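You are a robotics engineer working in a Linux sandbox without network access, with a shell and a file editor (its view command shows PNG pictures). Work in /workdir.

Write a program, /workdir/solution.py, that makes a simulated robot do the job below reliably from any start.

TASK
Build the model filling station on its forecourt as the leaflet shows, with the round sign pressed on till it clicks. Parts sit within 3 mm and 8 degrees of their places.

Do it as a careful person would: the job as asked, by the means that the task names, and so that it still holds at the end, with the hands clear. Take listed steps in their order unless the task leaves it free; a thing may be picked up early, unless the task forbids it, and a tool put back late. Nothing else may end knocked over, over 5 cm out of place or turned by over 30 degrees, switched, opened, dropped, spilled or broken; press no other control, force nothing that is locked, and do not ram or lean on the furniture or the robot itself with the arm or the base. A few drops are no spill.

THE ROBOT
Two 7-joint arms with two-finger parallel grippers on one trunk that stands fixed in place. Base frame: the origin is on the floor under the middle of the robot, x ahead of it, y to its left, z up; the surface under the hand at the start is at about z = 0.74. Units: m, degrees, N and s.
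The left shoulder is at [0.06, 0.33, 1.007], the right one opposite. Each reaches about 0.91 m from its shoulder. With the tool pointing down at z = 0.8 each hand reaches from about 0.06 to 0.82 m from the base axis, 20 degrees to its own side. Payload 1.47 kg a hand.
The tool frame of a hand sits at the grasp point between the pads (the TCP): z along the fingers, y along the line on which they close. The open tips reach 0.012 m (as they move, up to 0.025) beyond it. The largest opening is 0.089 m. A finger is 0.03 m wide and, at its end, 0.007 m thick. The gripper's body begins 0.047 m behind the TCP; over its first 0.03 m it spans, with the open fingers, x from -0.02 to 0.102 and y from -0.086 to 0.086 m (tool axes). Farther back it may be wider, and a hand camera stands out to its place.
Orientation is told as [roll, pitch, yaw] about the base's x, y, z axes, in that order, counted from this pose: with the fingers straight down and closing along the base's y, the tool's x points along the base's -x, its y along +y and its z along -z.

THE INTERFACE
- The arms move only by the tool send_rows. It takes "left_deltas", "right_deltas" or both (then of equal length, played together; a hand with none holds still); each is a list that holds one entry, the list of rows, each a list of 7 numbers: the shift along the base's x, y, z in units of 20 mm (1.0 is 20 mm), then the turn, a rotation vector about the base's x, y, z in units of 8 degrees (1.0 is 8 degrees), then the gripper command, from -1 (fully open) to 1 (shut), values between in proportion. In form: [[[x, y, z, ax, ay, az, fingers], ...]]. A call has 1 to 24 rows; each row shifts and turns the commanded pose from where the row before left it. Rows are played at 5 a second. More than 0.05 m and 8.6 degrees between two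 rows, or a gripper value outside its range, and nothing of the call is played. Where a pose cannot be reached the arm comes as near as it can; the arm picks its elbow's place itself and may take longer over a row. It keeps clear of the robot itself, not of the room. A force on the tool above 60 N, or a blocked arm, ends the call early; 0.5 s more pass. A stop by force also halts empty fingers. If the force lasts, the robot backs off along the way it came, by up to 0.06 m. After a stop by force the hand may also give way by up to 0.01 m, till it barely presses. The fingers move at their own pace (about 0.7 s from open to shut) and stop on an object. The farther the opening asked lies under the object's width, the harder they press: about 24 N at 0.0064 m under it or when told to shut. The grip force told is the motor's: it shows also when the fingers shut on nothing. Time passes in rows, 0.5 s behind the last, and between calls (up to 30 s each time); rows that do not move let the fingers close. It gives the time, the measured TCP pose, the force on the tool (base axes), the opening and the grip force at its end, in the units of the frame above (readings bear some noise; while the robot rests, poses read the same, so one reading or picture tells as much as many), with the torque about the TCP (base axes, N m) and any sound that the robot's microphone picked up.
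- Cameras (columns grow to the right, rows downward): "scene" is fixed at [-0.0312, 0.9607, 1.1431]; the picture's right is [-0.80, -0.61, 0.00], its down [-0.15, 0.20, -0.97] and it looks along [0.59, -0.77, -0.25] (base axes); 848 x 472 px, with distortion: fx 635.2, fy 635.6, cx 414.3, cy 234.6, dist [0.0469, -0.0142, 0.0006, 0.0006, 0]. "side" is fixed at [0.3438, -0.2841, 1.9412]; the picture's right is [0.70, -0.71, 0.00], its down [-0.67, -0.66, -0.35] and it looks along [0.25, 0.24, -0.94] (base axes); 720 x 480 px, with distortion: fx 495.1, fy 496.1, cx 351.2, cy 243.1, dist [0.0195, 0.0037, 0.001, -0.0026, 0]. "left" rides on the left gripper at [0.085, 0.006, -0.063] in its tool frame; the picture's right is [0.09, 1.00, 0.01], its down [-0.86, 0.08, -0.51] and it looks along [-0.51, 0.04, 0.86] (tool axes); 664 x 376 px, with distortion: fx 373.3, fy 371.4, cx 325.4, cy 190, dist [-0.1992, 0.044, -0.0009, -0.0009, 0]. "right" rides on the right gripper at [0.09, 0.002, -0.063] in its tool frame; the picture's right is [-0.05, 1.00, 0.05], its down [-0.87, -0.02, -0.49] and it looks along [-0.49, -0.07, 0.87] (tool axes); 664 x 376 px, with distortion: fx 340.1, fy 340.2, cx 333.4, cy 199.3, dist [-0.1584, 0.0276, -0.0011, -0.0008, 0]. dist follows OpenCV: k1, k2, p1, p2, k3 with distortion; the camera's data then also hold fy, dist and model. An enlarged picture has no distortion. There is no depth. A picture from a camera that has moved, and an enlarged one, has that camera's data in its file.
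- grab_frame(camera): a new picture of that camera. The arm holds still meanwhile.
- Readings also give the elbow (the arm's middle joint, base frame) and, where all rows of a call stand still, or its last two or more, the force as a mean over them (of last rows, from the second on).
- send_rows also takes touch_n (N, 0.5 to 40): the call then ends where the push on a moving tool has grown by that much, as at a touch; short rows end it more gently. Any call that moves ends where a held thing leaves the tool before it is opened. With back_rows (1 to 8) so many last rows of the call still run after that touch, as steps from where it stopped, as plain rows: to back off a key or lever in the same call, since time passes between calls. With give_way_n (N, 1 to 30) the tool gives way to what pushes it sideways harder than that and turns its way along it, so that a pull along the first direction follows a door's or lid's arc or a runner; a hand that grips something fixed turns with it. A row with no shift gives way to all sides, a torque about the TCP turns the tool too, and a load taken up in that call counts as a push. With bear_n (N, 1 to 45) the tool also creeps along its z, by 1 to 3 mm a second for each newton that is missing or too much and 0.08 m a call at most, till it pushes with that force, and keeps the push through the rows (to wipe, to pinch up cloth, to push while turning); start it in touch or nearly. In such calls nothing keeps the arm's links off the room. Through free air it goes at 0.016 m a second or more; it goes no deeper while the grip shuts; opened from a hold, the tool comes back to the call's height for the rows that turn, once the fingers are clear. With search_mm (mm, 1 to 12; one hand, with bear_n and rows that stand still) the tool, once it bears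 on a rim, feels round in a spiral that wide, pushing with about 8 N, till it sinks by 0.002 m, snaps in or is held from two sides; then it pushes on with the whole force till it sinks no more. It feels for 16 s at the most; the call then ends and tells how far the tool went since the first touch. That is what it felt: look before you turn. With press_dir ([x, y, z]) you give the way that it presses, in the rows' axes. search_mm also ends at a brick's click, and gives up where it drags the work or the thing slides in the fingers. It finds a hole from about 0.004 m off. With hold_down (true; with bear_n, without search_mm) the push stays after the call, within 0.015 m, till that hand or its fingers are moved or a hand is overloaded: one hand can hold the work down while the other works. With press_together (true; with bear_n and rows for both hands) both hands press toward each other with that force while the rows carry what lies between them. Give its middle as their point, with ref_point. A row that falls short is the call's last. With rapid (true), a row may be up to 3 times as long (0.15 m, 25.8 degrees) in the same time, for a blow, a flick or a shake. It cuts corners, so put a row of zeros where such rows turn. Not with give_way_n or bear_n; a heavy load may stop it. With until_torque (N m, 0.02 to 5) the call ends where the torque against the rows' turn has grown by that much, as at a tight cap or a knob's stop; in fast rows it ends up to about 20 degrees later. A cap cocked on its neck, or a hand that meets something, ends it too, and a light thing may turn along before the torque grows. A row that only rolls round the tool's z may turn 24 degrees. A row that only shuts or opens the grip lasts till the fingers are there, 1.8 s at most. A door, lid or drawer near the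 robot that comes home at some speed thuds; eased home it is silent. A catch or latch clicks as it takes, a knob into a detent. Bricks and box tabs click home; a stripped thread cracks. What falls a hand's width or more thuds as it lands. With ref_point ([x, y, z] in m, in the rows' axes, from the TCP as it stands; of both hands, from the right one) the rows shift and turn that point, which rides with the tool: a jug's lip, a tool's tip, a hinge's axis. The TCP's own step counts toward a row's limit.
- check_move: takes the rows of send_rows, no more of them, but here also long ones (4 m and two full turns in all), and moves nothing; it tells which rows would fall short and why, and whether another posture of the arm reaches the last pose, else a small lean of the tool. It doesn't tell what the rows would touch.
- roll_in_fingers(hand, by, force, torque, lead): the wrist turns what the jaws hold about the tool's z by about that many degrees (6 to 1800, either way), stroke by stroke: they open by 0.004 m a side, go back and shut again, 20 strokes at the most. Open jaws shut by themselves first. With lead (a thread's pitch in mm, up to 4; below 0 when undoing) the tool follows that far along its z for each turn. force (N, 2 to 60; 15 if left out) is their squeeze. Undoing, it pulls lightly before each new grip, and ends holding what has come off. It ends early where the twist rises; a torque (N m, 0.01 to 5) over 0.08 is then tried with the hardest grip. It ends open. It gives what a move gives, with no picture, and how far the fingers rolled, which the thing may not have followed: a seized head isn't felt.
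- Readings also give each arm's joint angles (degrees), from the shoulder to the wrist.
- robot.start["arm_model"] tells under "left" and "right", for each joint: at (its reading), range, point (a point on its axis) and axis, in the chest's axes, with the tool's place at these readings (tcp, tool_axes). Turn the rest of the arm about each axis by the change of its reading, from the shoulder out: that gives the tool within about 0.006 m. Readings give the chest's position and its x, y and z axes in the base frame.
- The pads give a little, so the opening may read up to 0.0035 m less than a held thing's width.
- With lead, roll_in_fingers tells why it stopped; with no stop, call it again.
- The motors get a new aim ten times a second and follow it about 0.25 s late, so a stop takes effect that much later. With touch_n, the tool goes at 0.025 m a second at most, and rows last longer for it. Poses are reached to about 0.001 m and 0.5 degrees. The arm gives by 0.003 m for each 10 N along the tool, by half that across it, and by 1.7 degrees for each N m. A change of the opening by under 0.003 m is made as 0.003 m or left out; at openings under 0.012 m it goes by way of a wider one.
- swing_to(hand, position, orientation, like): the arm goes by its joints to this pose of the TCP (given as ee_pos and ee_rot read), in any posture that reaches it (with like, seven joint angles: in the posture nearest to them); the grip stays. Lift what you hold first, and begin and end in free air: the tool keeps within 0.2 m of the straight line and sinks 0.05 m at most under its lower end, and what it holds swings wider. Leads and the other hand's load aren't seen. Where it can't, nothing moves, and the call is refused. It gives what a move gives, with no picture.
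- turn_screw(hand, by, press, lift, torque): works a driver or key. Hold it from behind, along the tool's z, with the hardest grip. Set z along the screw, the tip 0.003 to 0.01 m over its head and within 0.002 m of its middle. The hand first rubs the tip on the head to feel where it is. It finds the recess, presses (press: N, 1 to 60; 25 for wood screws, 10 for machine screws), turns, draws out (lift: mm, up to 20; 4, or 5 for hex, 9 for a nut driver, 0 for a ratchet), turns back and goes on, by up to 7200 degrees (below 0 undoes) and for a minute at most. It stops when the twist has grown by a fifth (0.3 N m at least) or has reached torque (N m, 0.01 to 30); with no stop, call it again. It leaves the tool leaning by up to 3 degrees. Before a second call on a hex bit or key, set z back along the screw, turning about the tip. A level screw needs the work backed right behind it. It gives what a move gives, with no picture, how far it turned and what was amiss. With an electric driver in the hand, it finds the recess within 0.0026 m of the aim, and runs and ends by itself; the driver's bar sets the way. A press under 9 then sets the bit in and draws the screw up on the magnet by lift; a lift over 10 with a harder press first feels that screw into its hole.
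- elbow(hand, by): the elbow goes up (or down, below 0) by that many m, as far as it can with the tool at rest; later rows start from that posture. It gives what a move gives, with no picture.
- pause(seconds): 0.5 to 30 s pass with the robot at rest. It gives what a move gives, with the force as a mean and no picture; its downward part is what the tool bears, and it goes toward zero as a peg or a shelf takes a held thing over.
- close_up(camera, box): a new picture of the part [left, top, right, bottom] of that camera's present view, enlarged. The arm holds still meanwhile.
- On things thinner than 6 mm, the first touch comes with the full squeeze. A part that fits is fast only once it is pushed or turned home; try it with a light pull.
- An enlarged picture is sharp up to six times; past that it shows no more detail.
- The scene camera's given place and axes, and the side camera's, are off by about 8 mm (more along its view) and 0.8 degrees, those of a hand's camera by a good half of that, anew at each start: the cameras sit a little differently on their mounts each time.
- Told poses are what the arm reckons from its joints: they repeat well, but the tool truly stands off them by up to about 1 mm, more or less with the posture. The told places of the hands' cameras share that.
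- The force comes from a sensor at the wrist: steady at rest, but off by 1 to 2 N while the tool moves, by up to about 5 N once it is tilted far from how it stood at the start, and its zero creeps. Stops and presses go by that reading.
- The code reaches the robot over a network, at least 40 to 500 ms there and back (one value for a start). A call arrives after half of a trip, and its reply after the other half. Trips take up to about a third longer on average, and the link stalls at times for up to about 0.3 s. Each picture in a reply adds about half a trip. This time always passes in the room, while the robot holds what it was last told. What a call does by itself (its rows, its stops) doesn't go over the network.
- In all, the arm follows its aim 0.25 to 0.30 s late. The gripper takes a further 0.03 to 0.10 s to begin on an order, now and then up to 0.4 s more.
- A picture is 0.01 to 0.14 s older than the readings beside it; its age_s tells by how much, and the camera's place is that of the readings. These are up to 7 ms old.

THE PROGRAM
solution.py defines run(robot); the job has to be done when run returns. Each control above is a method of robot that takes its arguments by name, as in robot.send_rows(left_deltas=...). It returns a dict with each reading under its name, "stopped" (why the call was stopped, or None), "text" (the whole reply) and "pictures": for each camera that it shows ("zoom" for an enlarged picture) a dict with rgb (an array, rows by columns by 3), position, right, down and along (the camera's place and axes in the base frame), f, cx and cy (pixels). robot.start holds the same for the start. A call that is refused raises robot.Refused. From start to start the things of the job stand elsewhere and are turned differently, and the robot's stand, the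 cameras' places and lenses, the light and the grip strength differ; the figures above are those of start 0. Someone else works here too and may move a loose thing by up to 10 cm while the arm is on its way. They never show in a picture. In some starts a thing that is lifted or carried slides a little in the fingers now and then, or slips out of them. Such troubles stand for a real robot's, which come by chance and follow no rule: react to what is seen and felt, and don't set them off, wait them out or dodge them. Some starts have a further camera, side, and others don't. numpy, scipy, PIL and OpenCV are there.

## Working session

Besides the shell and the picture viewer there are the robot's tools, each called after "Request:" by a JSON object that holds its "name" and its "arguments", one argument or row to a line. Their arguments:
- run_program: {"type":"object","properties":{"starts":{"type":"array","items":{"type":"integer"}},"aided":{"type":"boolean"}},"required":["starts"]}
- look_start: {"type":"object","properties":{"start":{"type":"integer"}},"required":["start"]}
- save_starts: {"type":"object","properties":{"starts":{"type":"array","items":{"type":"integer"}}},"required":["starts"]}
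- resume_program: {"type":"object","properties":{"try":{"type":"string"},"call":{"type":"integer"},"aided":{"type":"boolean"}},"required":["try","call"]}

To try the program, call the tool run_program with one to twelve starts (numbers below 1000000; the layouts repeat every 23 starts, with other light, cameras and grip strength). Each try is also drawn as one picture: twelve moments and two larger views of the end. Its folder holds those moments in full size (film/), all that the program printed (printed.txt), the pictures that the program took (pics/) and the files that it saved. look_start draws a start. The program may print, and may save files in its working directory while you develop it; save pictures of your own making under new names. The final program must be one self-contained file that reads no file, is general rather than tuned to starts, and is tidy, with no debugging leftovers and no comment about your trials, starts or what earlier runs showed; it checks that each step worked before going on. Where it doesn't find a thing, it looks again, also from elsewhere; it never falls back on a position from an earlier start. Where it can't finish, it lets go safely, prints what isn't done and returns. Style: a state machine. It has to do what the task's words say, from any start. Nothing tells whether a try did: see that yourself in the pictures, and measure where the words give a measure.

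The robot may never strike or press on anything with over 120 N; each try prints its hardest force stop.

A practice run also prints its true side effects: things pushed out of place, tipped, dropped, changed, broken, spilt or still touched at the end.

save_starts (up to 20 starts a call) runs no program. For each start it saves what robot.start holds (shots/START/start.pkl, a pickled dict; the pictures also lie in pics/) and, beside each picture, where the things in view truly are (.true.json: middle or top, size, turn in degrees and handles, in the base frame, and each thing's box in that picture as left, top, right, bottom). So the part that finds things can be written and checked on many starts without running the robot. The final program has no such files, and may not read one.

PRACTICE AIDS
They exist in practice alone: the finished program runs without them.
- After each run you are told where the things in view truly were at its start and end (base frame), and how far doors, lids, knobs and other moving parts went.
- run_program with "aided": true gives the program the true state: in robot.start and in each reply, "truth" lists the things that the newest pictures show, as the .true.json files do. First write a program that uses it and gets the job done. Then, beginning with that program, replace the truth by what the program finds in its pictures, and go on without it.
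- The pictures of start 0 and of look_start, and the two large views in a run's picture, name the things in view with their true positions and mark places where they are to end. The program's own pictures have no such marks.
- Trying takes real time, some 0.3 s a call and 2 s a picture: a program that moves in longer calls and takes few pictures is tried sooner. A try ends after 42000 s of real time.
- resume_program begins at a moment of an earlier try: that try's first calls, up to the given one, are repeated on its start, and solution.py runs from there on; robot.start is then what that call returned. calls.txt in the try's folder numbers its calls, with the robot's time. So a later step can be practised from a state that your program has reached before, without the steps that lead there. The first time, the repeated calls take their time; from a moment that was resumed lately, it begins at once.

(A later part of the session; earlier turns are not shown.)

View /workdir/tmp/m.png

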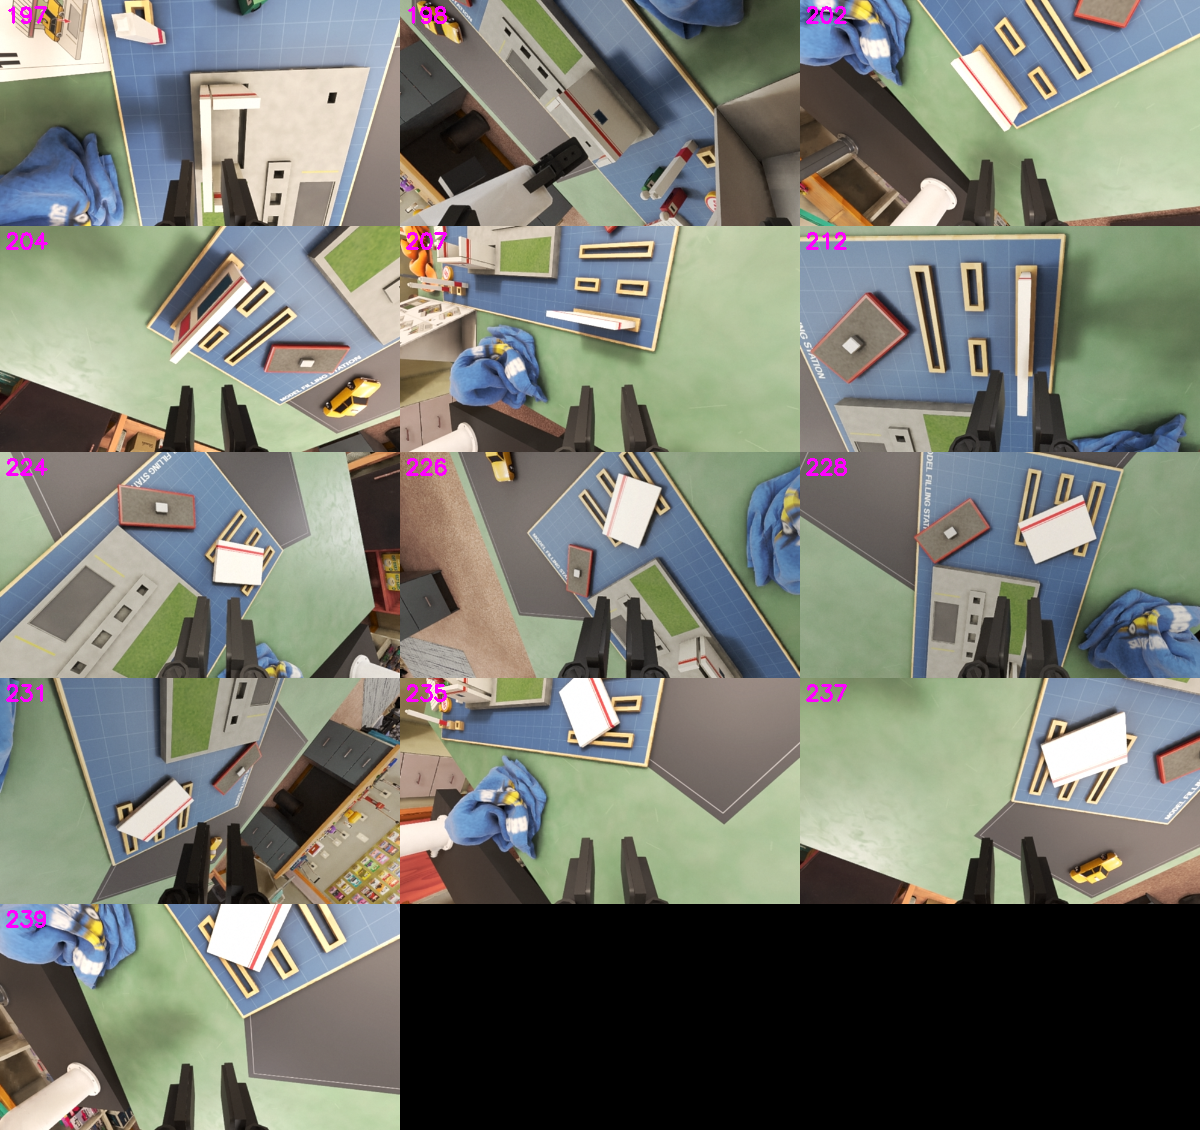

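```bash
cd /workdir && cat src/d_arm.py
```

```text
# ---------------------------------------------------------------------------- the arms

DOWN = spin(Y, 180)
WIDE_OPEN = 89.0
EASY_POSTURE = np.array([0.0, 15, 0, 85, 0, 70, 0])
ROOM = 16.0  # kept to everything while an arm swings
STAGE = np.array([55.0, 55, 55, 55, 55, 55, 110])  # how far each joint may go in one swing


def fingertip(width):
    """How far the fingertips reach beyond the TCP at this opening."""
    return np.sqrt(55.0 ** 2 - (width / 2 - 9) ** 2) - 30


def finger_boxes(width):
    """Pad, backing, pivot and outer links of both fingers, in the tool frame."""
    pieces = [(15, (0, 7), (-40, 0)), (8, (7, 14), (-40, -9)), (15.5, (0, 18), (-55, -40)),
              (10, (16, 34), (-70, -49)), (9, (30, 54 - width / 8), (-86, -60))]
    return np.array([box(x, side * (width / 2 + np.array(out)), fingertip(width) + np.array(back))
                     for side in (-1, 1) for x, out, back in pieces])


class Arm:
    """One arm with its gripper and camera: its kinematics, its readings and its calls."""

    def __init__(self, robot, side):
        self.robot, self.side = robot, side
        start = robot.start
        model = start["arm_model"][side]
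        chest = frame(start["chest position"], start["chest axes"])
        self.pivots = carry(chest, 1000 * np.array(model["point"]))
        self.axes = unit(rotate(chest, np.array(model["axis"])))
        self.model_joints = np.array(model["at"])
        self.model_tool = chest @ frame(model["tcp"], model["tool_axes"])
        self.limits = np.array(model["range"]) + [7, -7]
        self.limits[0] = -80, 80  # ahead of the trunk
        self.limits[3, 0], self.limits[5, 0] = 32, 15  # short of a straight elbow or wrist
        self.shoulder = self.pivots[0]
        self.home = pose([330, 1.3 * self.shoulder[1], 1150]) @ spin(X, 180)
        self.command, self.heard_click = -1.0, False
        self.load = NO_BOXES  # what it holds, in the tool frame
        self.offset = 0 * Z  # from its told positions to those on which both arms agree
        self.read(start)
        self.optics = start["pictures"][side]
        self.told_mount = inv(self.tool) @ camera_pose(self.optics)
        self.correction = BASE  # from the camera's told pose to its true one
        self.gains = None  # for its white balance, once that is known
        self.dazzled = False  # whether its pictures are too overexposed to be of use
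        self.shell = np.array([
            box((-23, 31), 51, (-80, -45)), box((-33, 36), 50, (-125, -80)), box(38, 38, (-160, -125)),
            box(46, 46, (-285, -160)), box((-57, -33), 17, (-119, -80)),
            self.told_mount @ box(16, 16, (-32, 0)),
            pose([58, 0, -105], -35 * Y) @ box(30, 9, 6)])
        forearm = unit(self.pivots[4] - self.pivots[3]) @ self.axes[4] * self.axes[4]
        self.links = [(2, self.link(self.pivots[1], self.pivots[2], 68)),
                      (3, self.link(self.pivots[3], self.pivots[4] - 250 * unit(forearm), 75)),
                      (4, self.link(self.pivots[4] - 250 * unit(forearm), self.pivots[4], 58))]

    @staticmethod
    def link(a, b, radius):
        along = unit(b - a)
        return (pose((a + b) / 2, unit(np.cross(Z, along)) * np.degrees(np.arccos(along[2])))
                @ box(radius, radius, norm(b - a) / 2 + 0.8 * radius))

    @property
    def mount(self):
        return self.told_mount @ self.correction

    def read(self, reply):
        attitude = Rotation.from_euler("xyz", reply[self.side + "_ee_rot"], degrees=True)
        self.tool = pose(1000 * np.array(reply[self.side + "_ee_pos"]) + self.offset,
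                         attitude.as_rotvec(degrees=True)) @ DOWN
        self.joints = np.array(reply[self.side + "_joint angles"])
        self.width = 1000 * reply[self.side + "_grip_width"]
        self.stopped = reply["stopped"]
        self.heard_click |= bool(re.search(r"heard:.*(click|snap)", reply["text"]))

    def chain(self, joints):
        """How far each link (n, 7, 4, 4) has moved from where the model has it."""
        turns = pose(self.pivots, (joints - self.model_joints)[..., None] * self.axes) @ pose(-self.pivots)
        return np.stack(list(itertools.accumulate(np.swapaxes(turns, 0, 1), np.matmul)), axis=1)

    def forward(self, joints):
        return self.chain(joints)[:, -1] @ self.model_tool

    def solve(self, tools, near=EASY_POSTURE):
        """Joint angles with the elbow up for tool poses (n, 4, 4), and whether they reach them.

        The last joint stays within half a turn of the given posture, and the limits make room for it.
        """
        wrist = origin(tools) - 250 * tools[:, :3, 2] - self.shoulder
        low, high = np.minimum(self.limits[:, 0], near - 3), np.maximum(self.limits[:, 1], near + 3)
        joints = np.tile(EASY_POSTURE, (len(tools), 1))
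        joints[:, 0] = np.degrees(np.arctan2(wrist[:, 1], wrist[:, 0])) * np.sign(self.axes[0, 2])
        weight = np.array([1, 1, 1, 5, 5, 5.0])
        miss = np.full(len(tools), np.inf)
        for _ in range(25):
            busy = np.nonzero(miss > 0.3)[0]
            if not len(busy):
                break
            links = self.chain(joints[busy])
            reached = links[:, -1] @ self.model_tool
            error = step_between(reached, tools[busy]) * weight
            miss[busy] = norm(error, axis=1)
            axes = rotate(links, self.axes[:, None])[:, :, 0]
            levers = origin(reached)[:, None] - carry(links, self.pivots[:, None])[:, :, 0]
            slopes = np.concatenate([np.radians(np.cross(axes, levers)), axes], axis=2) * weight
            slopes[:, 2] = 0
            normal = np.swapaxes(slopes, 1, 2) @ slopes + 0.02 * np.eye(6)
            change = (slopes @ np.linalg.solve(normal, error[..., None]))[..., 0]
            moved = joints[busy] + np.clip(change, [-25] * 6 + [-180], [25] * 6 + [180])
            joints[busy, :6] = moved.clip(low, high)[:, :6]
            joints[busy, 6] = (moved[:, 6] - near[6] + 180) % 360 - 180 + near[6]
        most_roll = np.where(joints[:, 5] > 105, 135, self.limits[6, 1]).clip(abs(near[6]) + 3)  # else the camera meets the forearm
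        return joints, (miss < 1) & (np.abs(joints[:, 6]) < most_roll)

    def hand(self, width):
        return np.concatenate([finger_boxes(width), self.shell])

    def body(self, tools, joints, riding):
        """Boxes (n, k, 4, 4) of the arm's links and of what rides on the tool."""
        links = self.chain(joints)
        arm = np.stack([links[:, index] @ piece for index, piece in self.links], axis=1)
        return np.concatenate([tools[:, None] @ riding, arm], axis=1)

    @property
    def riding(self):
        return np.concatenate([self.hand(self.width), self.load])

    @property
    def boxes(self):
        return self.body(self.tool[None], self.joints[None], self.riding)[0]

    def follow(self, tools, **options):
        """Sends the tool through the poses; tells whether it went without a stop."""
        tools = np.concatenate([self.tool[None], tools])
        steps = step_between(tools[:-1], tools[1:]) / [20, 20, 20, 8, 8, 8]
        rows = np.c_[steps, np.full(len(steps), self.command)]
        for batch in np.array_split(rows, -(-len(rows) // 24)):
            self.read(self.robot.send_rows(**{self.side + "_deltas": [batch.tolist()]}, **options))
            if self.stopped:
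                return False
        return True

    def move(self, tool, stride=25.0, swing=7.0, **options):
        return self.follow(line(self.tool, tool, stride, swing), **options)

    def settle(self, goal, within, point=(0, 0, 0)):
        """Shifts the tool till this point of it is where the goal has it, in spite of sticking joints."""
        for _ in range(4):
            error = (carry(goal, point) - carry(self.tool, point))[0]
            if norm(error) > within:
                self.move(pose(0.8 * error) @ self.tool)

    def grip(self, width):
        self.command = float(np.clip(1 - 2 * width / WIDE_OPEN, -1, 1))
        self.follow(self.tool[None])

    def swing(self, goal):
        """Goes to these joint angles along a straight line in joint space, in short stages."""
        stages = int(np.abs((goal - self.joints) / STAGE).max()) + 1
        for joints in np.linspace(self.joints, goal, stages + 1)[1:]:
            tool = self.forward(joints[None])[0]
            attitude = Rotation.from_matrix((tool @ DOWN)[:3, :3]).as_euler("xyz", degrees=True)
            self.read(self.robot.swing_to(hand=self.side, position=(origin(tool) / 1000).tolist(),
                                          orientation=attitude.tolist(), like=joints.tolist()))
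            if self.stopped:
                raise Trouble(self.stopped)

    def unfold(self):
        """Goes home, into the elbow-up posture that all plans assume."""
        goal = self.solve(self.home[None])[0][0]
        for _ in range(4):
            if np.abs(goal - self.joints).max() > 12:
                try:
                    self.swing(goal)
                except self.robot.Refused:
                    self.move(self.tool @ spin(Z, -np.clip(self.joints[6], -60, 60)))

    def drive(self, route):
        if route is None:
            raise Trouble(f"the {self.side} hand has no free way")
        out, across, back = route
        if len(out) > 1 and not self.follow(out):
            raise Trouble(self.stopped)
        for joints in across:
            try:
                self.swing(joints)
            except self.robot.Refused:
                self.follow(self.path(np.array([self.joints, joints]), 28)[0])
        if len(back) > 1 and not self.follow(back, touch_n=6):
            raise Trouble(self.stopped)
        self.settle(back[-1], 4)
        if max(apart(self.tool, back[-1])) > 5:
            raise Trouble(f"the {self.side} hand fell short")

    def passes(self, tools, riding, obstacles):
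        """Whether the tool can go through these neighbouring poses without touching anything."""
        joints, reached = self.solve(tools)
        return (reached.all() and np.ptp(joints[:, 6]) < 90
                and clearance(self.body(tools, joints, riding), obstacles, 5.0).min() > 1.2)

    def path(self, stops, stride):
        """Tool poses and joint angles along straight lines in joint space through the stops."""
        joints = [stops[:1]]
        for a, b in zip(stops, stops[1:]):
            tools = self.forward(np.linspace(a, b, 9))
            distance, angle = apart(tools[:-1], tools[1:])
            count = int(8 * max(distance.max() / stride, angle.max() / 7)) + 1
            joints.append(np.linspace(a, b, count + 1)[1:])
        joints = np.concatenate(joints)
        return self.forward(joints), joints

    def beeline(self, a, b):
        """Stops between two postures that keep the tool near the straight line."""
        tools = self.forward(np.linspace(a, b, int(np.abs((b - a) / STAGE).max() * 2) + 2))
        tools[:, :3, 3] = np.linspace(origin(tools[0]), origin(tools[-1]), len(tools))
        stops, reached = self.solve(tools)
        return list(stops[1:-1][reached[1:-1]])

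    def route(self, goal, riding, obstacles, start=None, peril=None):
        """A way to the goal clear of the obstacles, or None: poses out, joint angles across, poses in.

        Given the peril of losing a load at any place, it seeks a way with little of it.
        """
        ends = np.array([self.tool if start is None else start, goal])
        first = self.solve(ends[:1], self.joints if start is None else EASY_POSTURE)[0][0]
        (last,), (reached,) = self.solve(ends[1:])
        gaps = clearance(self.body(ends, np.array([first, last]), riding), obstacles)

        def free(stops, easing):
            """Whether the way has room; with easing, it may be as tight as the ends are, near them."""
            tools, joints = self.path(stops, 14)
            distances = norm(origin(tools)[:, None] - origin(ends), axis=-1)
            needed = (gaps - 0.3 * np.abs(gaps) - 0.5 + 0.05 * distances).min(1).clip(max=ROOM) if easing else ROOM
            return (clearance(self.body(tools, joints, riding), obstacles, ROOM + 1) > needed).all()

        def escapes(joints, courses):
            for course in courses:
                stops = [joints]
                for stop in course:
                    if not free([stops[-1], stop], True):
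                        break
                    stops = stops + [stop]
                    if free([stop], False):
                        yield stops

        def ways_out(end, joints, gap):
            """Ways into free air: straight ones, or else bent ones, or with the whole arm raised."""
            def course(shifts):
                stops, fine = self.solve(pose(shifts) @ end, joints)
                return stops[np.logical_and.accumulate(fine)]

            inward, aside, back = unit((self.shoulder - origin(end)) * [1, 1, 0]), end[:3, 1], -end[:3, 2]
            directions = [Z, back, Z + 0.5 * inward, 0.7 * (back + aside), 0.7 * (back - aside)]
            straight = [np.outer([35, 80, 140, 220], direction) for direction in directions]
            bent = [sidestep + np.outer([0, 50, 110, 180], direction) for direction in directions[:3]
                    for sidestep in (25 * (back + aside), 25 * (back - aside), 70 * back)]
            raised = joints - np.outer([4, 9, 16], np.eye(7)[1])
            ways = list(escapes(joints, map(course, straight))) or list(escapes(joints, map(course, bent)))
            return [[joints]] * bool(gap > ROOM) + ways + list(escapes(joints, [raised]))

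        def perils(stops):
            return peril(origin(self.forward(np.array(stops)))) if peril else np.ones(len(stops))

        def first_free(crossing):
            for out, back in pairs:
                across = [out[-1], *crossing(out[-1], back[-1]), back[-1]]
                if free(across, False):
                    return [(out, across, back[::-1])]
            return []

        if not reached:
            return None
        pairs = itertools.product(ways_out(ends[0], first, gaps[0]), ways_out(goal, last, gaps[1]))
        pairs = sorted(pairs, key=lambda pair: perils(pair[0] + pair[1]).sum())
        ways = first_free(lambda *_: []) + (first_free(self.beeline) if peril else [])
        home = self.solve(self.home[None])[0]
        ways = ways or first_free(lambda *_: home)
        if not ways:
            return None
        out, across, back = min(ways, key=lambda way: np.mean(perils(self.path(way[1], 40)[1]) ** 3))
        return self.path(out, 14)[0], across[1:], self.path(back, 14)[0]

    def views(self, points, enlarged=False):
        """A view without distortion of these points, enlarged to them or as wide as it goes; none if dazzled."""
        if self.dazzled:
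            return []
        height, width = self.optics["rgb"].shape[:2]
        low, high = np.zeros(2), np.array([width, height], float)
        seen = carry(inv(self.tool @ self.told_mount), points)
        if enlarged:
            rays = np.clip(seen / np.maximum(seen[:, 2:], 10), [-1.3, -0.9, 1], [1.3, 0.9, 1])
            lens = np.array([[self.optics["f"], 0, self.optics["cx"]],
                             [0, self.optics.get("fy", self.optics["f"]), self.optics["cy"]], Z])
            pixels = cv2.projectPoints(rays, 0 * Z, 0 * Z, lens, self.optics.get("dist"))[0][:, 0]
            half = np.clip(np.ptp(pixels, axis=0) / 2 + 8, 45, high / 2)
            middle = np.clip((pixels.min(0) + pixels.max(0)) / 2, half, high - half)
            low, high = middle - half, middle + half
        reply = self.robot.close_up(camera=self.side, box=[int(edge) for edge in (*low, *high)])
        return [View(reply["pictures"]["zoom"], self, norm(seen.mean(0)))]
```

```bash
cd /workdir && ls && wc -l src/* && cat src/d_arm.py
```

```text
dev
pics
runs
shots
solution.py
src
start0
tmp
   195 src/a_geometry.py
   360 src/b_shapes.py
   307 src/c_vision.py
   303 src/d_arm.py
   339 src/e_scene.py
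   295 src/f_plan.py
   540 src/g_job.py
  2339 total


# ---------------------------------------------------------------------------- the arms

DOWN = spin(Y, 180)
WIDE_OPEN = 89.0
EASY_POSTURE = np.array([0.0, 15, 0, 85, 0, 70, 0])
ROOM = 16.0  # kept to everything while an arm swings
STAGE = np.array([55.0, 55, 55, 55, 55, 55, 110])  # how far each joint may go in one swing


def fingertip(width):
    """How far the fingertips reach beyond the TCP at this opening."""
    return np.sqrt(55.0 ** 2 - (width / 2 - 9) ** 2) - 30


def finger_boxes(width):
    """Pad, backing, pivot and outer links of both fingers, in the tool frame."""
    pieces = [(15, (0, 7), (-40, 0)), (8, (7, 14), (-40, -9)), (15.5, (0, 18), (-55, -40)),
              (10, (16, 34), (-70, -49)), (9, (30, 54 - width / 8), (-86, -60))]
    return np.array([box(x, side * (width / 2 + np.array(out)), fingertip(width) + np.array(back))
                     for side in (-1, 1) for x, out, back in pieces])


class Arm:
    """One arm with its gripper and camera: its kinematics, its readings and its calls."""

    def __init__(self, robot, side):
        self.robot, self.side = robot, side
        start = robot.start
        model = start["arm_model"][side]
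        chest = frame(start["chest position"], start["chest axes"])
        self.pivots = carry(chest, 1000 * np.array(model["point"]))
        self.axes = unit(rotate(chest, np.array(model["axis"])))
        self.model_joints = np.array(model["at"])
        self.model_tool = chest @ frame(model["tcp"], model["tool_axes"])
        self.limits = np.array(model["range"]) + [7, -7]
        self.limits[0] = -80, 80  # ahead of the trunk
        self.limits[3, 0], self.limits[5, 0] = 32, 15  # short of a straight elbow or wrist
        self.shoulder = self.pivots[0]
        self.home = pose([330, 1.3 * self.shoulder[1], 1150]) @ spin(X, 180)
        self.command, self.heard_click = -1.0, False
        self.load = NO_BOXES  # what it holds, in the tool frame
        self.offset = 0 * Z  # from its told positions to those on which both arms agree
        self.read(start)
        self.optics = start["pictures"][side]
        self.told_mount = inv(self.tool) @ camera_pose(self.optics)
        self.correction = BASE  # from the camera's told pose to its true one
        self.gains = None  # for its white balance, once that is known
        self.dazzled = False  # whether its pictures are too overexposed to be of use
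        self.shell = np.array([
            box((-23, 31), 51, (-80, -45)), box((-33, 36), 50, (-125, -80)), box(38, 38, (-160, -125)),
            box(46, 46, (-285, -160)), box((-57, -33), 17, (-119, -80)),
            self.told_mount @ box(16, 16, (-32, 0)),
            pose([58, 0, -105], -35 * Y) @ box(30, 9, 6)])
        forearm = unit(self.pivots[4] - self.pivots[3]) @ self.axes[4] * self.axes[4]
        self.links = [(2, self.link(self.pivots[1], self.pivots[2], 68)),
                      (3, self.link(self.pivots[3], self.pivots[4] - 250 * unit(forearm), 75)),
                      (4, self.link(self.pivots[4] - 250 * unit(forearm), self.pivots[4], 58))]

    @staticmethod
    def link(a, b, radius):
        along = unit(b - a)
        return (pose((a + b) / 2, unit(np.cross(Z, along)) * np.degrees(np.arccos(along[2])))
                @ box(radius, radius, norm(b - a) / 2 + 0.8 * radius))

    @property
    def mount(self):
        return self.told_mount @ self.correction

    def read(self, reply):
        attitude = Rotation.from_euler("xyz", reply[self.side + "_ee_rot"], degrees=True)
        self.tool = pose(1000 * np.array(reply[self.side + "_ee_pos"]) + self.offset,
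                         attitude.as_rotvec(degrees=True)) @ DOWN
        self.joints = np.array(reply[self.side + "_joint angles"])
        self.width = 1000 * reply[self.side + "_grip_width"]
        self.stopped = reply["stopped"]
        self.heard_click |= bool(re.search(r"heard:.*(click|snap)", reply["text"]))

    def chain(self, joints):
        """How far each link (n, 7, 4, 4) has moved from where the model has it."""
        turns = pose(self.pivots, (joints - self.model_joints)[..., None] * self.axes) @ pose(-self.pivots)
        return np.stack(list(itertools.accumulate(np.swapaxes(turns, 0, 1), np.matmul)), axis=1)

    def forward(self, joints):
        return self.chain(joints)[:, -1] @ self.model_tool

    def solve(self, tools, near=EASY_POSTURE):
        """Joint angles with the elbow up for tool poses (n, 4, 4), and whether they reach them.

        The last joint stays within half a turn of the given posture, and the limits make room for it.
        """
        wrist = origin(tools) - 250 * tools[:, :3, 2] - self.shoulder
        low, high = np.minimum(self.limits[:, 0], near - 3), np.maximum(self.limits[:, 1], near + 3)
        joints = np.tile(EASY_POSTURE, (len(tools), 1))
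        joints[:, 0] = np.degrees(np.arctan2(wrist[:, 1], wrist[:, 0])) * np.sign(self.axes[0, 2])
        weight = np.array([1, 1, 1, 5, 5, 5.0])
        miss = np.full(len(tools), np.inf)
        for _ in range(25):
            busy = np.nonzero(miss > 0.3)[0]
            if not len(busy):
                break
            links = self.chain(joints[busy])
            reached = links[:, -1] @ self.model_tool
            error = step_between(reached, tools[busy]) * weight
            miss[busy] = norm(error, axis=1)
            axes = rotate(links, self.axes[:, None])[:, :, 0]
            levers = origin(reached)[:, None] - carry(links, self.pivots[:, None])[:, :, 0]
            slopes = np.concatenate([np.radians(np.cross(axes, levers)), axes], axis=2) * weight
            slopes[:, 2] = 0
            normal = np.swapaxes(slopes, 1, 2) @ slopes + 0.02 * np.eye(6)
            change = (slopes @ np.linalg.solve(normal, error[..., None]))[..., 0]
            moved = joints[busy] + np.clip(change, [-25] * 6 + [-180], [25] * 6 + [180])
            joints[busy, :6] = moved.clip(low, high)[:, :6]
            joints[busy, 6] = (moved[:, 6] - near[6] + 180) % 360 - 180 + near[6]
        most_roll = np.where(joints[:, 5] > 105, 135, self.limits[6, 1]).clip(abs(near[6]) + 3)  # else the camera meets the forearm
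        return joints, (miss < 1) & (np.abs(joints[:, 6]) < most_roll)

    def hand(self, width):
        return np.concatenate([finger_boxes(width), self.shell])

    def body(self, tools, joints, riding):
        """Boxes (n, k, 4, 4) of the arm's links and of what rides on the tool."""
        links = self.chain(joints)
        arm = np.stack([links[:, index] @ piece for index, piece in self.links], axis=1)
        return np.concatenate([tools[:, None] @ riding, arm], axis=1)

    @property
    def riding(self):
        return np.concatenate([self.hand(self.width), self.load])

    @property
    def boxes(self):
        return self.body(self.tool[None], self.joints[None], self.riding)[0]

    def follow(self, tools, **options):
        """Sends the tool through the poses; tells whether it went without a stop."""
        tools = np.concatenate([self.tool[None], tools])
        steps = step_between(tools[:-1], tools[1:]) / [20, 20, 20, 8, 8, 8]
        rows = np.c_[steps, np.full(len(steps), self.command)]
        for batch in np.array_split(rows, -(-len(rows) // 24)):
            self.read(self.robot.send_rows(**{self.side + "_deltas": [batch.tolist()]}, **options))
            if self.stopped:
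                return False
        return True

    def move(self, tool, stride=25.0, swing=7.0, **options):
        return self.follow(line(self.tool, tool, stride, swing), **options)

    def settle(self, goal, within, point=(0, 0, 0)):
        """Shifts the tool till this point of it is where the goal has it, in spite of sticking joints."""
        for _ in range(4):
            error = (carry(goal, point) - carry(self.tool, point))[0]
            if norm(error) > within:
                self.move(pose(0.8 * error) @ self.tool)

    def grip(self, width):
        self.command = float(np.clip(1 - 2 * width / WIDE_OPEN, -1, 1))
        self.follow(self.tool[None])

    def swing(self, goal):
        """Goes to these joint angles along a straight line in joint space, in short stages."""
        stages = int(np.abs((goal - self.joints) / STAGE).max()) + 1
        for joints in np.linspace(self.joints, goal, stages + 1)[1:]:
            tool = self.forward(joints[None])[0]
            attitude = Rotation.from_matrix((tool @ DOWN)[:3, :3]).as_euler("xyz", degrees=True)
            self.read(self.robot.swing_to(hand=self.side, position=(origin(tool) / 1000).tolist(),
                                          orientation=attitude.tolist(), like=joints.tolist()))
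            if self.stopped:
                raise Trouble(self.stopped)

    def unfold(self):
        """Goes home, into the elbow-up posture that all plans assume."""
        goal = self.solve(self.home[None])[0][0]
        for _ in range(4):
            if np.abs(goal - self.joints).max() > 12:
                try:
                    self.swing(goal)
                except self.robot.Refused:
                    self.move(self.tool @ spin(Z, -np.clip(self.joints[6], -60, 60)))

    def drive(self, route):
        if route is None:
            raise Trouble(f"the {self.side} hand has no free way")
        out, across, back = route
        if len(out) > 1 and not self.follow(out):
            raise Trouble(self.stopped)
        for joints in across:
            try:
                self.swing(joints)
            except self.robot.Refused:
                self.follow(self.path(np.array([self.joints, joints]), 28)[0])
        if len(back) > 1 and not self.follow(back, touch_n=6):
            raise Trouble(self.stopped)
        self.settle(back[-1], 4)
        if max(apart(self.tool, back[-1])) > 5:
            raise Trouble(f"the {self.side} hand fell short")

    def passes(self, tools, riding, obstacles):
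        """Whether the tool can go through these neighbouring poses without touching anything."""
        joints, reached = self.solve(tools)
        return (reached.all() and np.ptp(joints[:, 6]) < 90
                and clearance(self.body(tools, joints, riding), obstacles, 5.0).min() > 1.2)

    def path(self, stops, stride):
        """Tool poses and joint angles along straight lines in joint space through the stops."""
        joints = [stops[:1]]
        for a, b in zip(stops, stops[1:]):
            tools = self.forward(np.linspace(a, b, 9))
            distance, angle = apart(tools[:-1], tools[1:])
            count = int(8 * max(distance.max() / stride, angle.max() / 7)) + 1
            joints.append(np.linspace(a, b, count + 1)[1:])
        joints = np.concatenate(joints)
        return self.forward(joints), joints

    def beeline(self, a, b):
        """Stops between two postures that keep the tool near the straight line."""
        tools = self.forward(np.linspace(a, b, int(np.abs((b - a) / STAGE).max() * 2) + 2))
        tools[:, :3, 3] = np.linspace(origin(tools[0]), origin(tools[-1]), len(tools))
        stops, reached = self.solve(tools)
        return list(stops[1:-1][reached[1:-1]])

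    def route(self, goal, riding, obstacles, start=None, peril=None):
        """A way to the goal clear of the obstacles, or None: poses out, joint angles across, poses in.

        Given the peril of losing a load at any place, it seeks a way with little of it.
        """
        ends = np.array([self.tool if start is None else start, goal])
        first = self.solve(ends[:1], self.joints if start is None else EASY_POSTURE)[0][0]
        (last,), (reached,) = self.solve(ends[1:])
        gaps = clearance(self.body(ends, np.array([first, last]), riding), obstacles)

        def free(stops, easing):
            """Whether the way has room; with easing, it may be as tight as the ends are, near them."""
            tools, joints = self.path(stops, 14)
            distances = norm(origin(tools)[:, None] - origin(ends), axis=-1)
            needed = (gaps - 0.3 * np.abs(gaps) - 0.5 + 0.05 * distances).min(1).clip(max=ROOM) if easing else ROOM
            return (clearance(self.body(tools, joints, riding), obstacles, ROOM + 1) > needed).all()

        def escapes(joints, courses):
            for course in courses:
                stops = [joints]
                for stop in course:
                    if not free([stops[-1], stop], True):
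                        break
                    stops = stops + [stop]
                    if free([stop], False):
                        yield stops

        def ways_out(end, joints, gap):
            """Ways into free air: straight ones, or else bent ones, or with the whole arm raised."""
            def course(shifts):
                stops, fine = self.solve(pose(shifts) @ end, joints)
                return stops[np.logical_and.accumulate(fine)]

            inward, aside, back = unit((self.shoulder - origin(end)) * [1, 1, 0]), end[:3, 1], -end[:3, 2]
            directions = [Z, back, Z + 0.5 * inward, 0.7 * (back + aside), 0.7 * (back - aside)]
            straight = [np.outer([35, 80, 140, 220], direction) for direction in directions]
            bent = [sidestep + np.outer([0, 50, 110, 180], direction) for direction in directions[:3]
                    for sidestep in (25 * (back + aside), 25 * (back - aside), 70 * back)]
            raised = joints - np.outer([4, 9, 16], np.eye(7)[1])
            ways = list(escapes(joints, map(course, straight))) or list(escapes(joints, map(course, bent)))
            return [[joints]] * bool(gap > ROOM) + ways + list(escapes(joints, [raised]))

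        def perils(stops):
            return peril(origin(self.forward(np.array(stops)))) if peril else np.ones(len(stops))

        def first_free(crossing):
            for out, back in pairs:
                across = [out[-1], *crossing(out[-1], back[-1]), back[-1]]
                if free(across, False):
                    return [(out, across, back[::-1])]
            return []

        if not reached:
            return None
        pairs = itertools.product(ways_out(ends[0], first, gaps[0]), ways_out(goal, last, gaps[1]))
        pairs = sorted(pairs, key=lambda pair: perils(pair[0] + pair[1]).sum())
        ways = first_free(lambda *_: []) + (first_free(self.beeline) if peril else [])
        home = self.solve(self.home[None])[0]
        ways = ways or first_free(lambda *_: home)
        if not ways:
            return None
        out, across, back = min(ways, key=lambda way: np.mean(perils(self.path(way[1], 40)[1]) ** 3))
        return self.path(out, 14)[0], across[1:], self.path(back, 14)[0]

    def views(self, points, enlarged=False):
        """A view without distortion of these points, enlarged to them or as wide as it goes; none if dazzled."""
        if self.dazzled:
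            return []
        height, width = self.optics["rgb"].shape[:2]
        low, high = np.zeros(2), np.array([width, height], float)
        seen = carry(inv(self.tool @ self.told_mount), points)
        if enlarged:
            rays = np.clip(seen / np.maximum(seen[:, 2:], 10), [-1.3, -0.9, 1], [1.3, 0.9, 1])
            lens = np.array([[self.optics["f"], 0, self.optics["cx"]],
                             [0, self.optics.get("fy", self.optics["f"]), self.optics["cy"]], Z])
            pixels = cv2.projectPoints(rays, 0 * Z, 0 * Z, lens, self.optics.get("dist"))[0][:, 0]
            half = np.clip(np.ptp(pixels, axis=0) / 2 + 8, 45, high / 2)
            middle = np.clip((pixels.min(0) + pixels.max(0)) / 2, half, high - half)
            low, high = middle - half, middle + half
        reply = self.robot.close_up(camera=self.side, box=[int(edge) for edge in (*low, *high)])
        return [View(reply["pictures"]["zoom"], self, norm(seen.mean(0)))]
```

```bash
cd /workdir && ls runs/068_start1076 && cat runs/068_start1076/printed.txt | head -50 && sed -n 195,230p runs/068_start1076/calls.txt | cut -c1-400
```

```text
calls.txt
film
film.png
pics
printed.txt
solution.py
bring: stopped (left hand): the held thing left the tool; the commanded pose is now the measured one
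drag: there is no way to get at the pole
choose: the short wall is not to be seen
bring: stopped in row 4 (right hand): the force on the tool changed by as much as was asked; the commanded pose now lies on the row's line, as far along as the tool got
bring: stopped in row 4 (right hand): the force on the tool changed by as much as was asked; the commanded pose now lies on the row's line, as far along as the tool got
bring: stopped in row 4 (right hand): the force on the tool changed by as much as was asked; the commanded pose now lies on the row's line, as far along as the tool got
choose: the red pump is not to be seen
choose: the red pump is not to be seen
choose: the red pump is not to be seen
choose: the red pump is not to be seen
choose: the red pump is not to be seen
choose: the red pump is not to be seen
choose: the red pump is not to be seen
choose: the red pump is not to be seen
choose: the red pump is not to be seen
choose: the red pump is not to be seen
choose: the red pump is not to be seen
choose: the red pump is not to be seen
choose: the red pump is not to be seen
choose: the red pump is not to be seen
Not done: red pump, green pump, column, column, canopy, pole, sign, taxi, click of the sign
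195 357.7 s send_rows
196 360.8 s send_rows
197 360.9 s close_up
198 361.2 s close_up
199 363.6 s swing_to
200 365.4 s swing_to
201 367.3 s swing_to
202 367.4 s close_up
203 369.7 s swing_to
204 369.8 s close_up
205 372.5 s swing_to
206 373.9 s swing_to
207 374.1 s close_up
208 378.6 s swing_to
209 380.0 s send_rows
210 381.9 s swing_to
211 384.4 s swing_to
212 384.5 s close_up
213 386.4 s send_rows
214 390.1 s send_rows
215 391.2 s send_rows
216 393.1 s send_rows
217 395.7 s swing_to
218 396.6 s send_rows
219 397.9 s send_rows
220 400.6 s swing_to
221 403.1 s swing_to
222 404.8 s swing_to
223 407.0 s swing_to
224 407.1 s close_up
225 410.1 s swing_to
226 410.3 s close_up
227 412.4 s swing_to
228 412.5 s close_up
229 414.9 s swing_to
230 416.9 s swing_to
```

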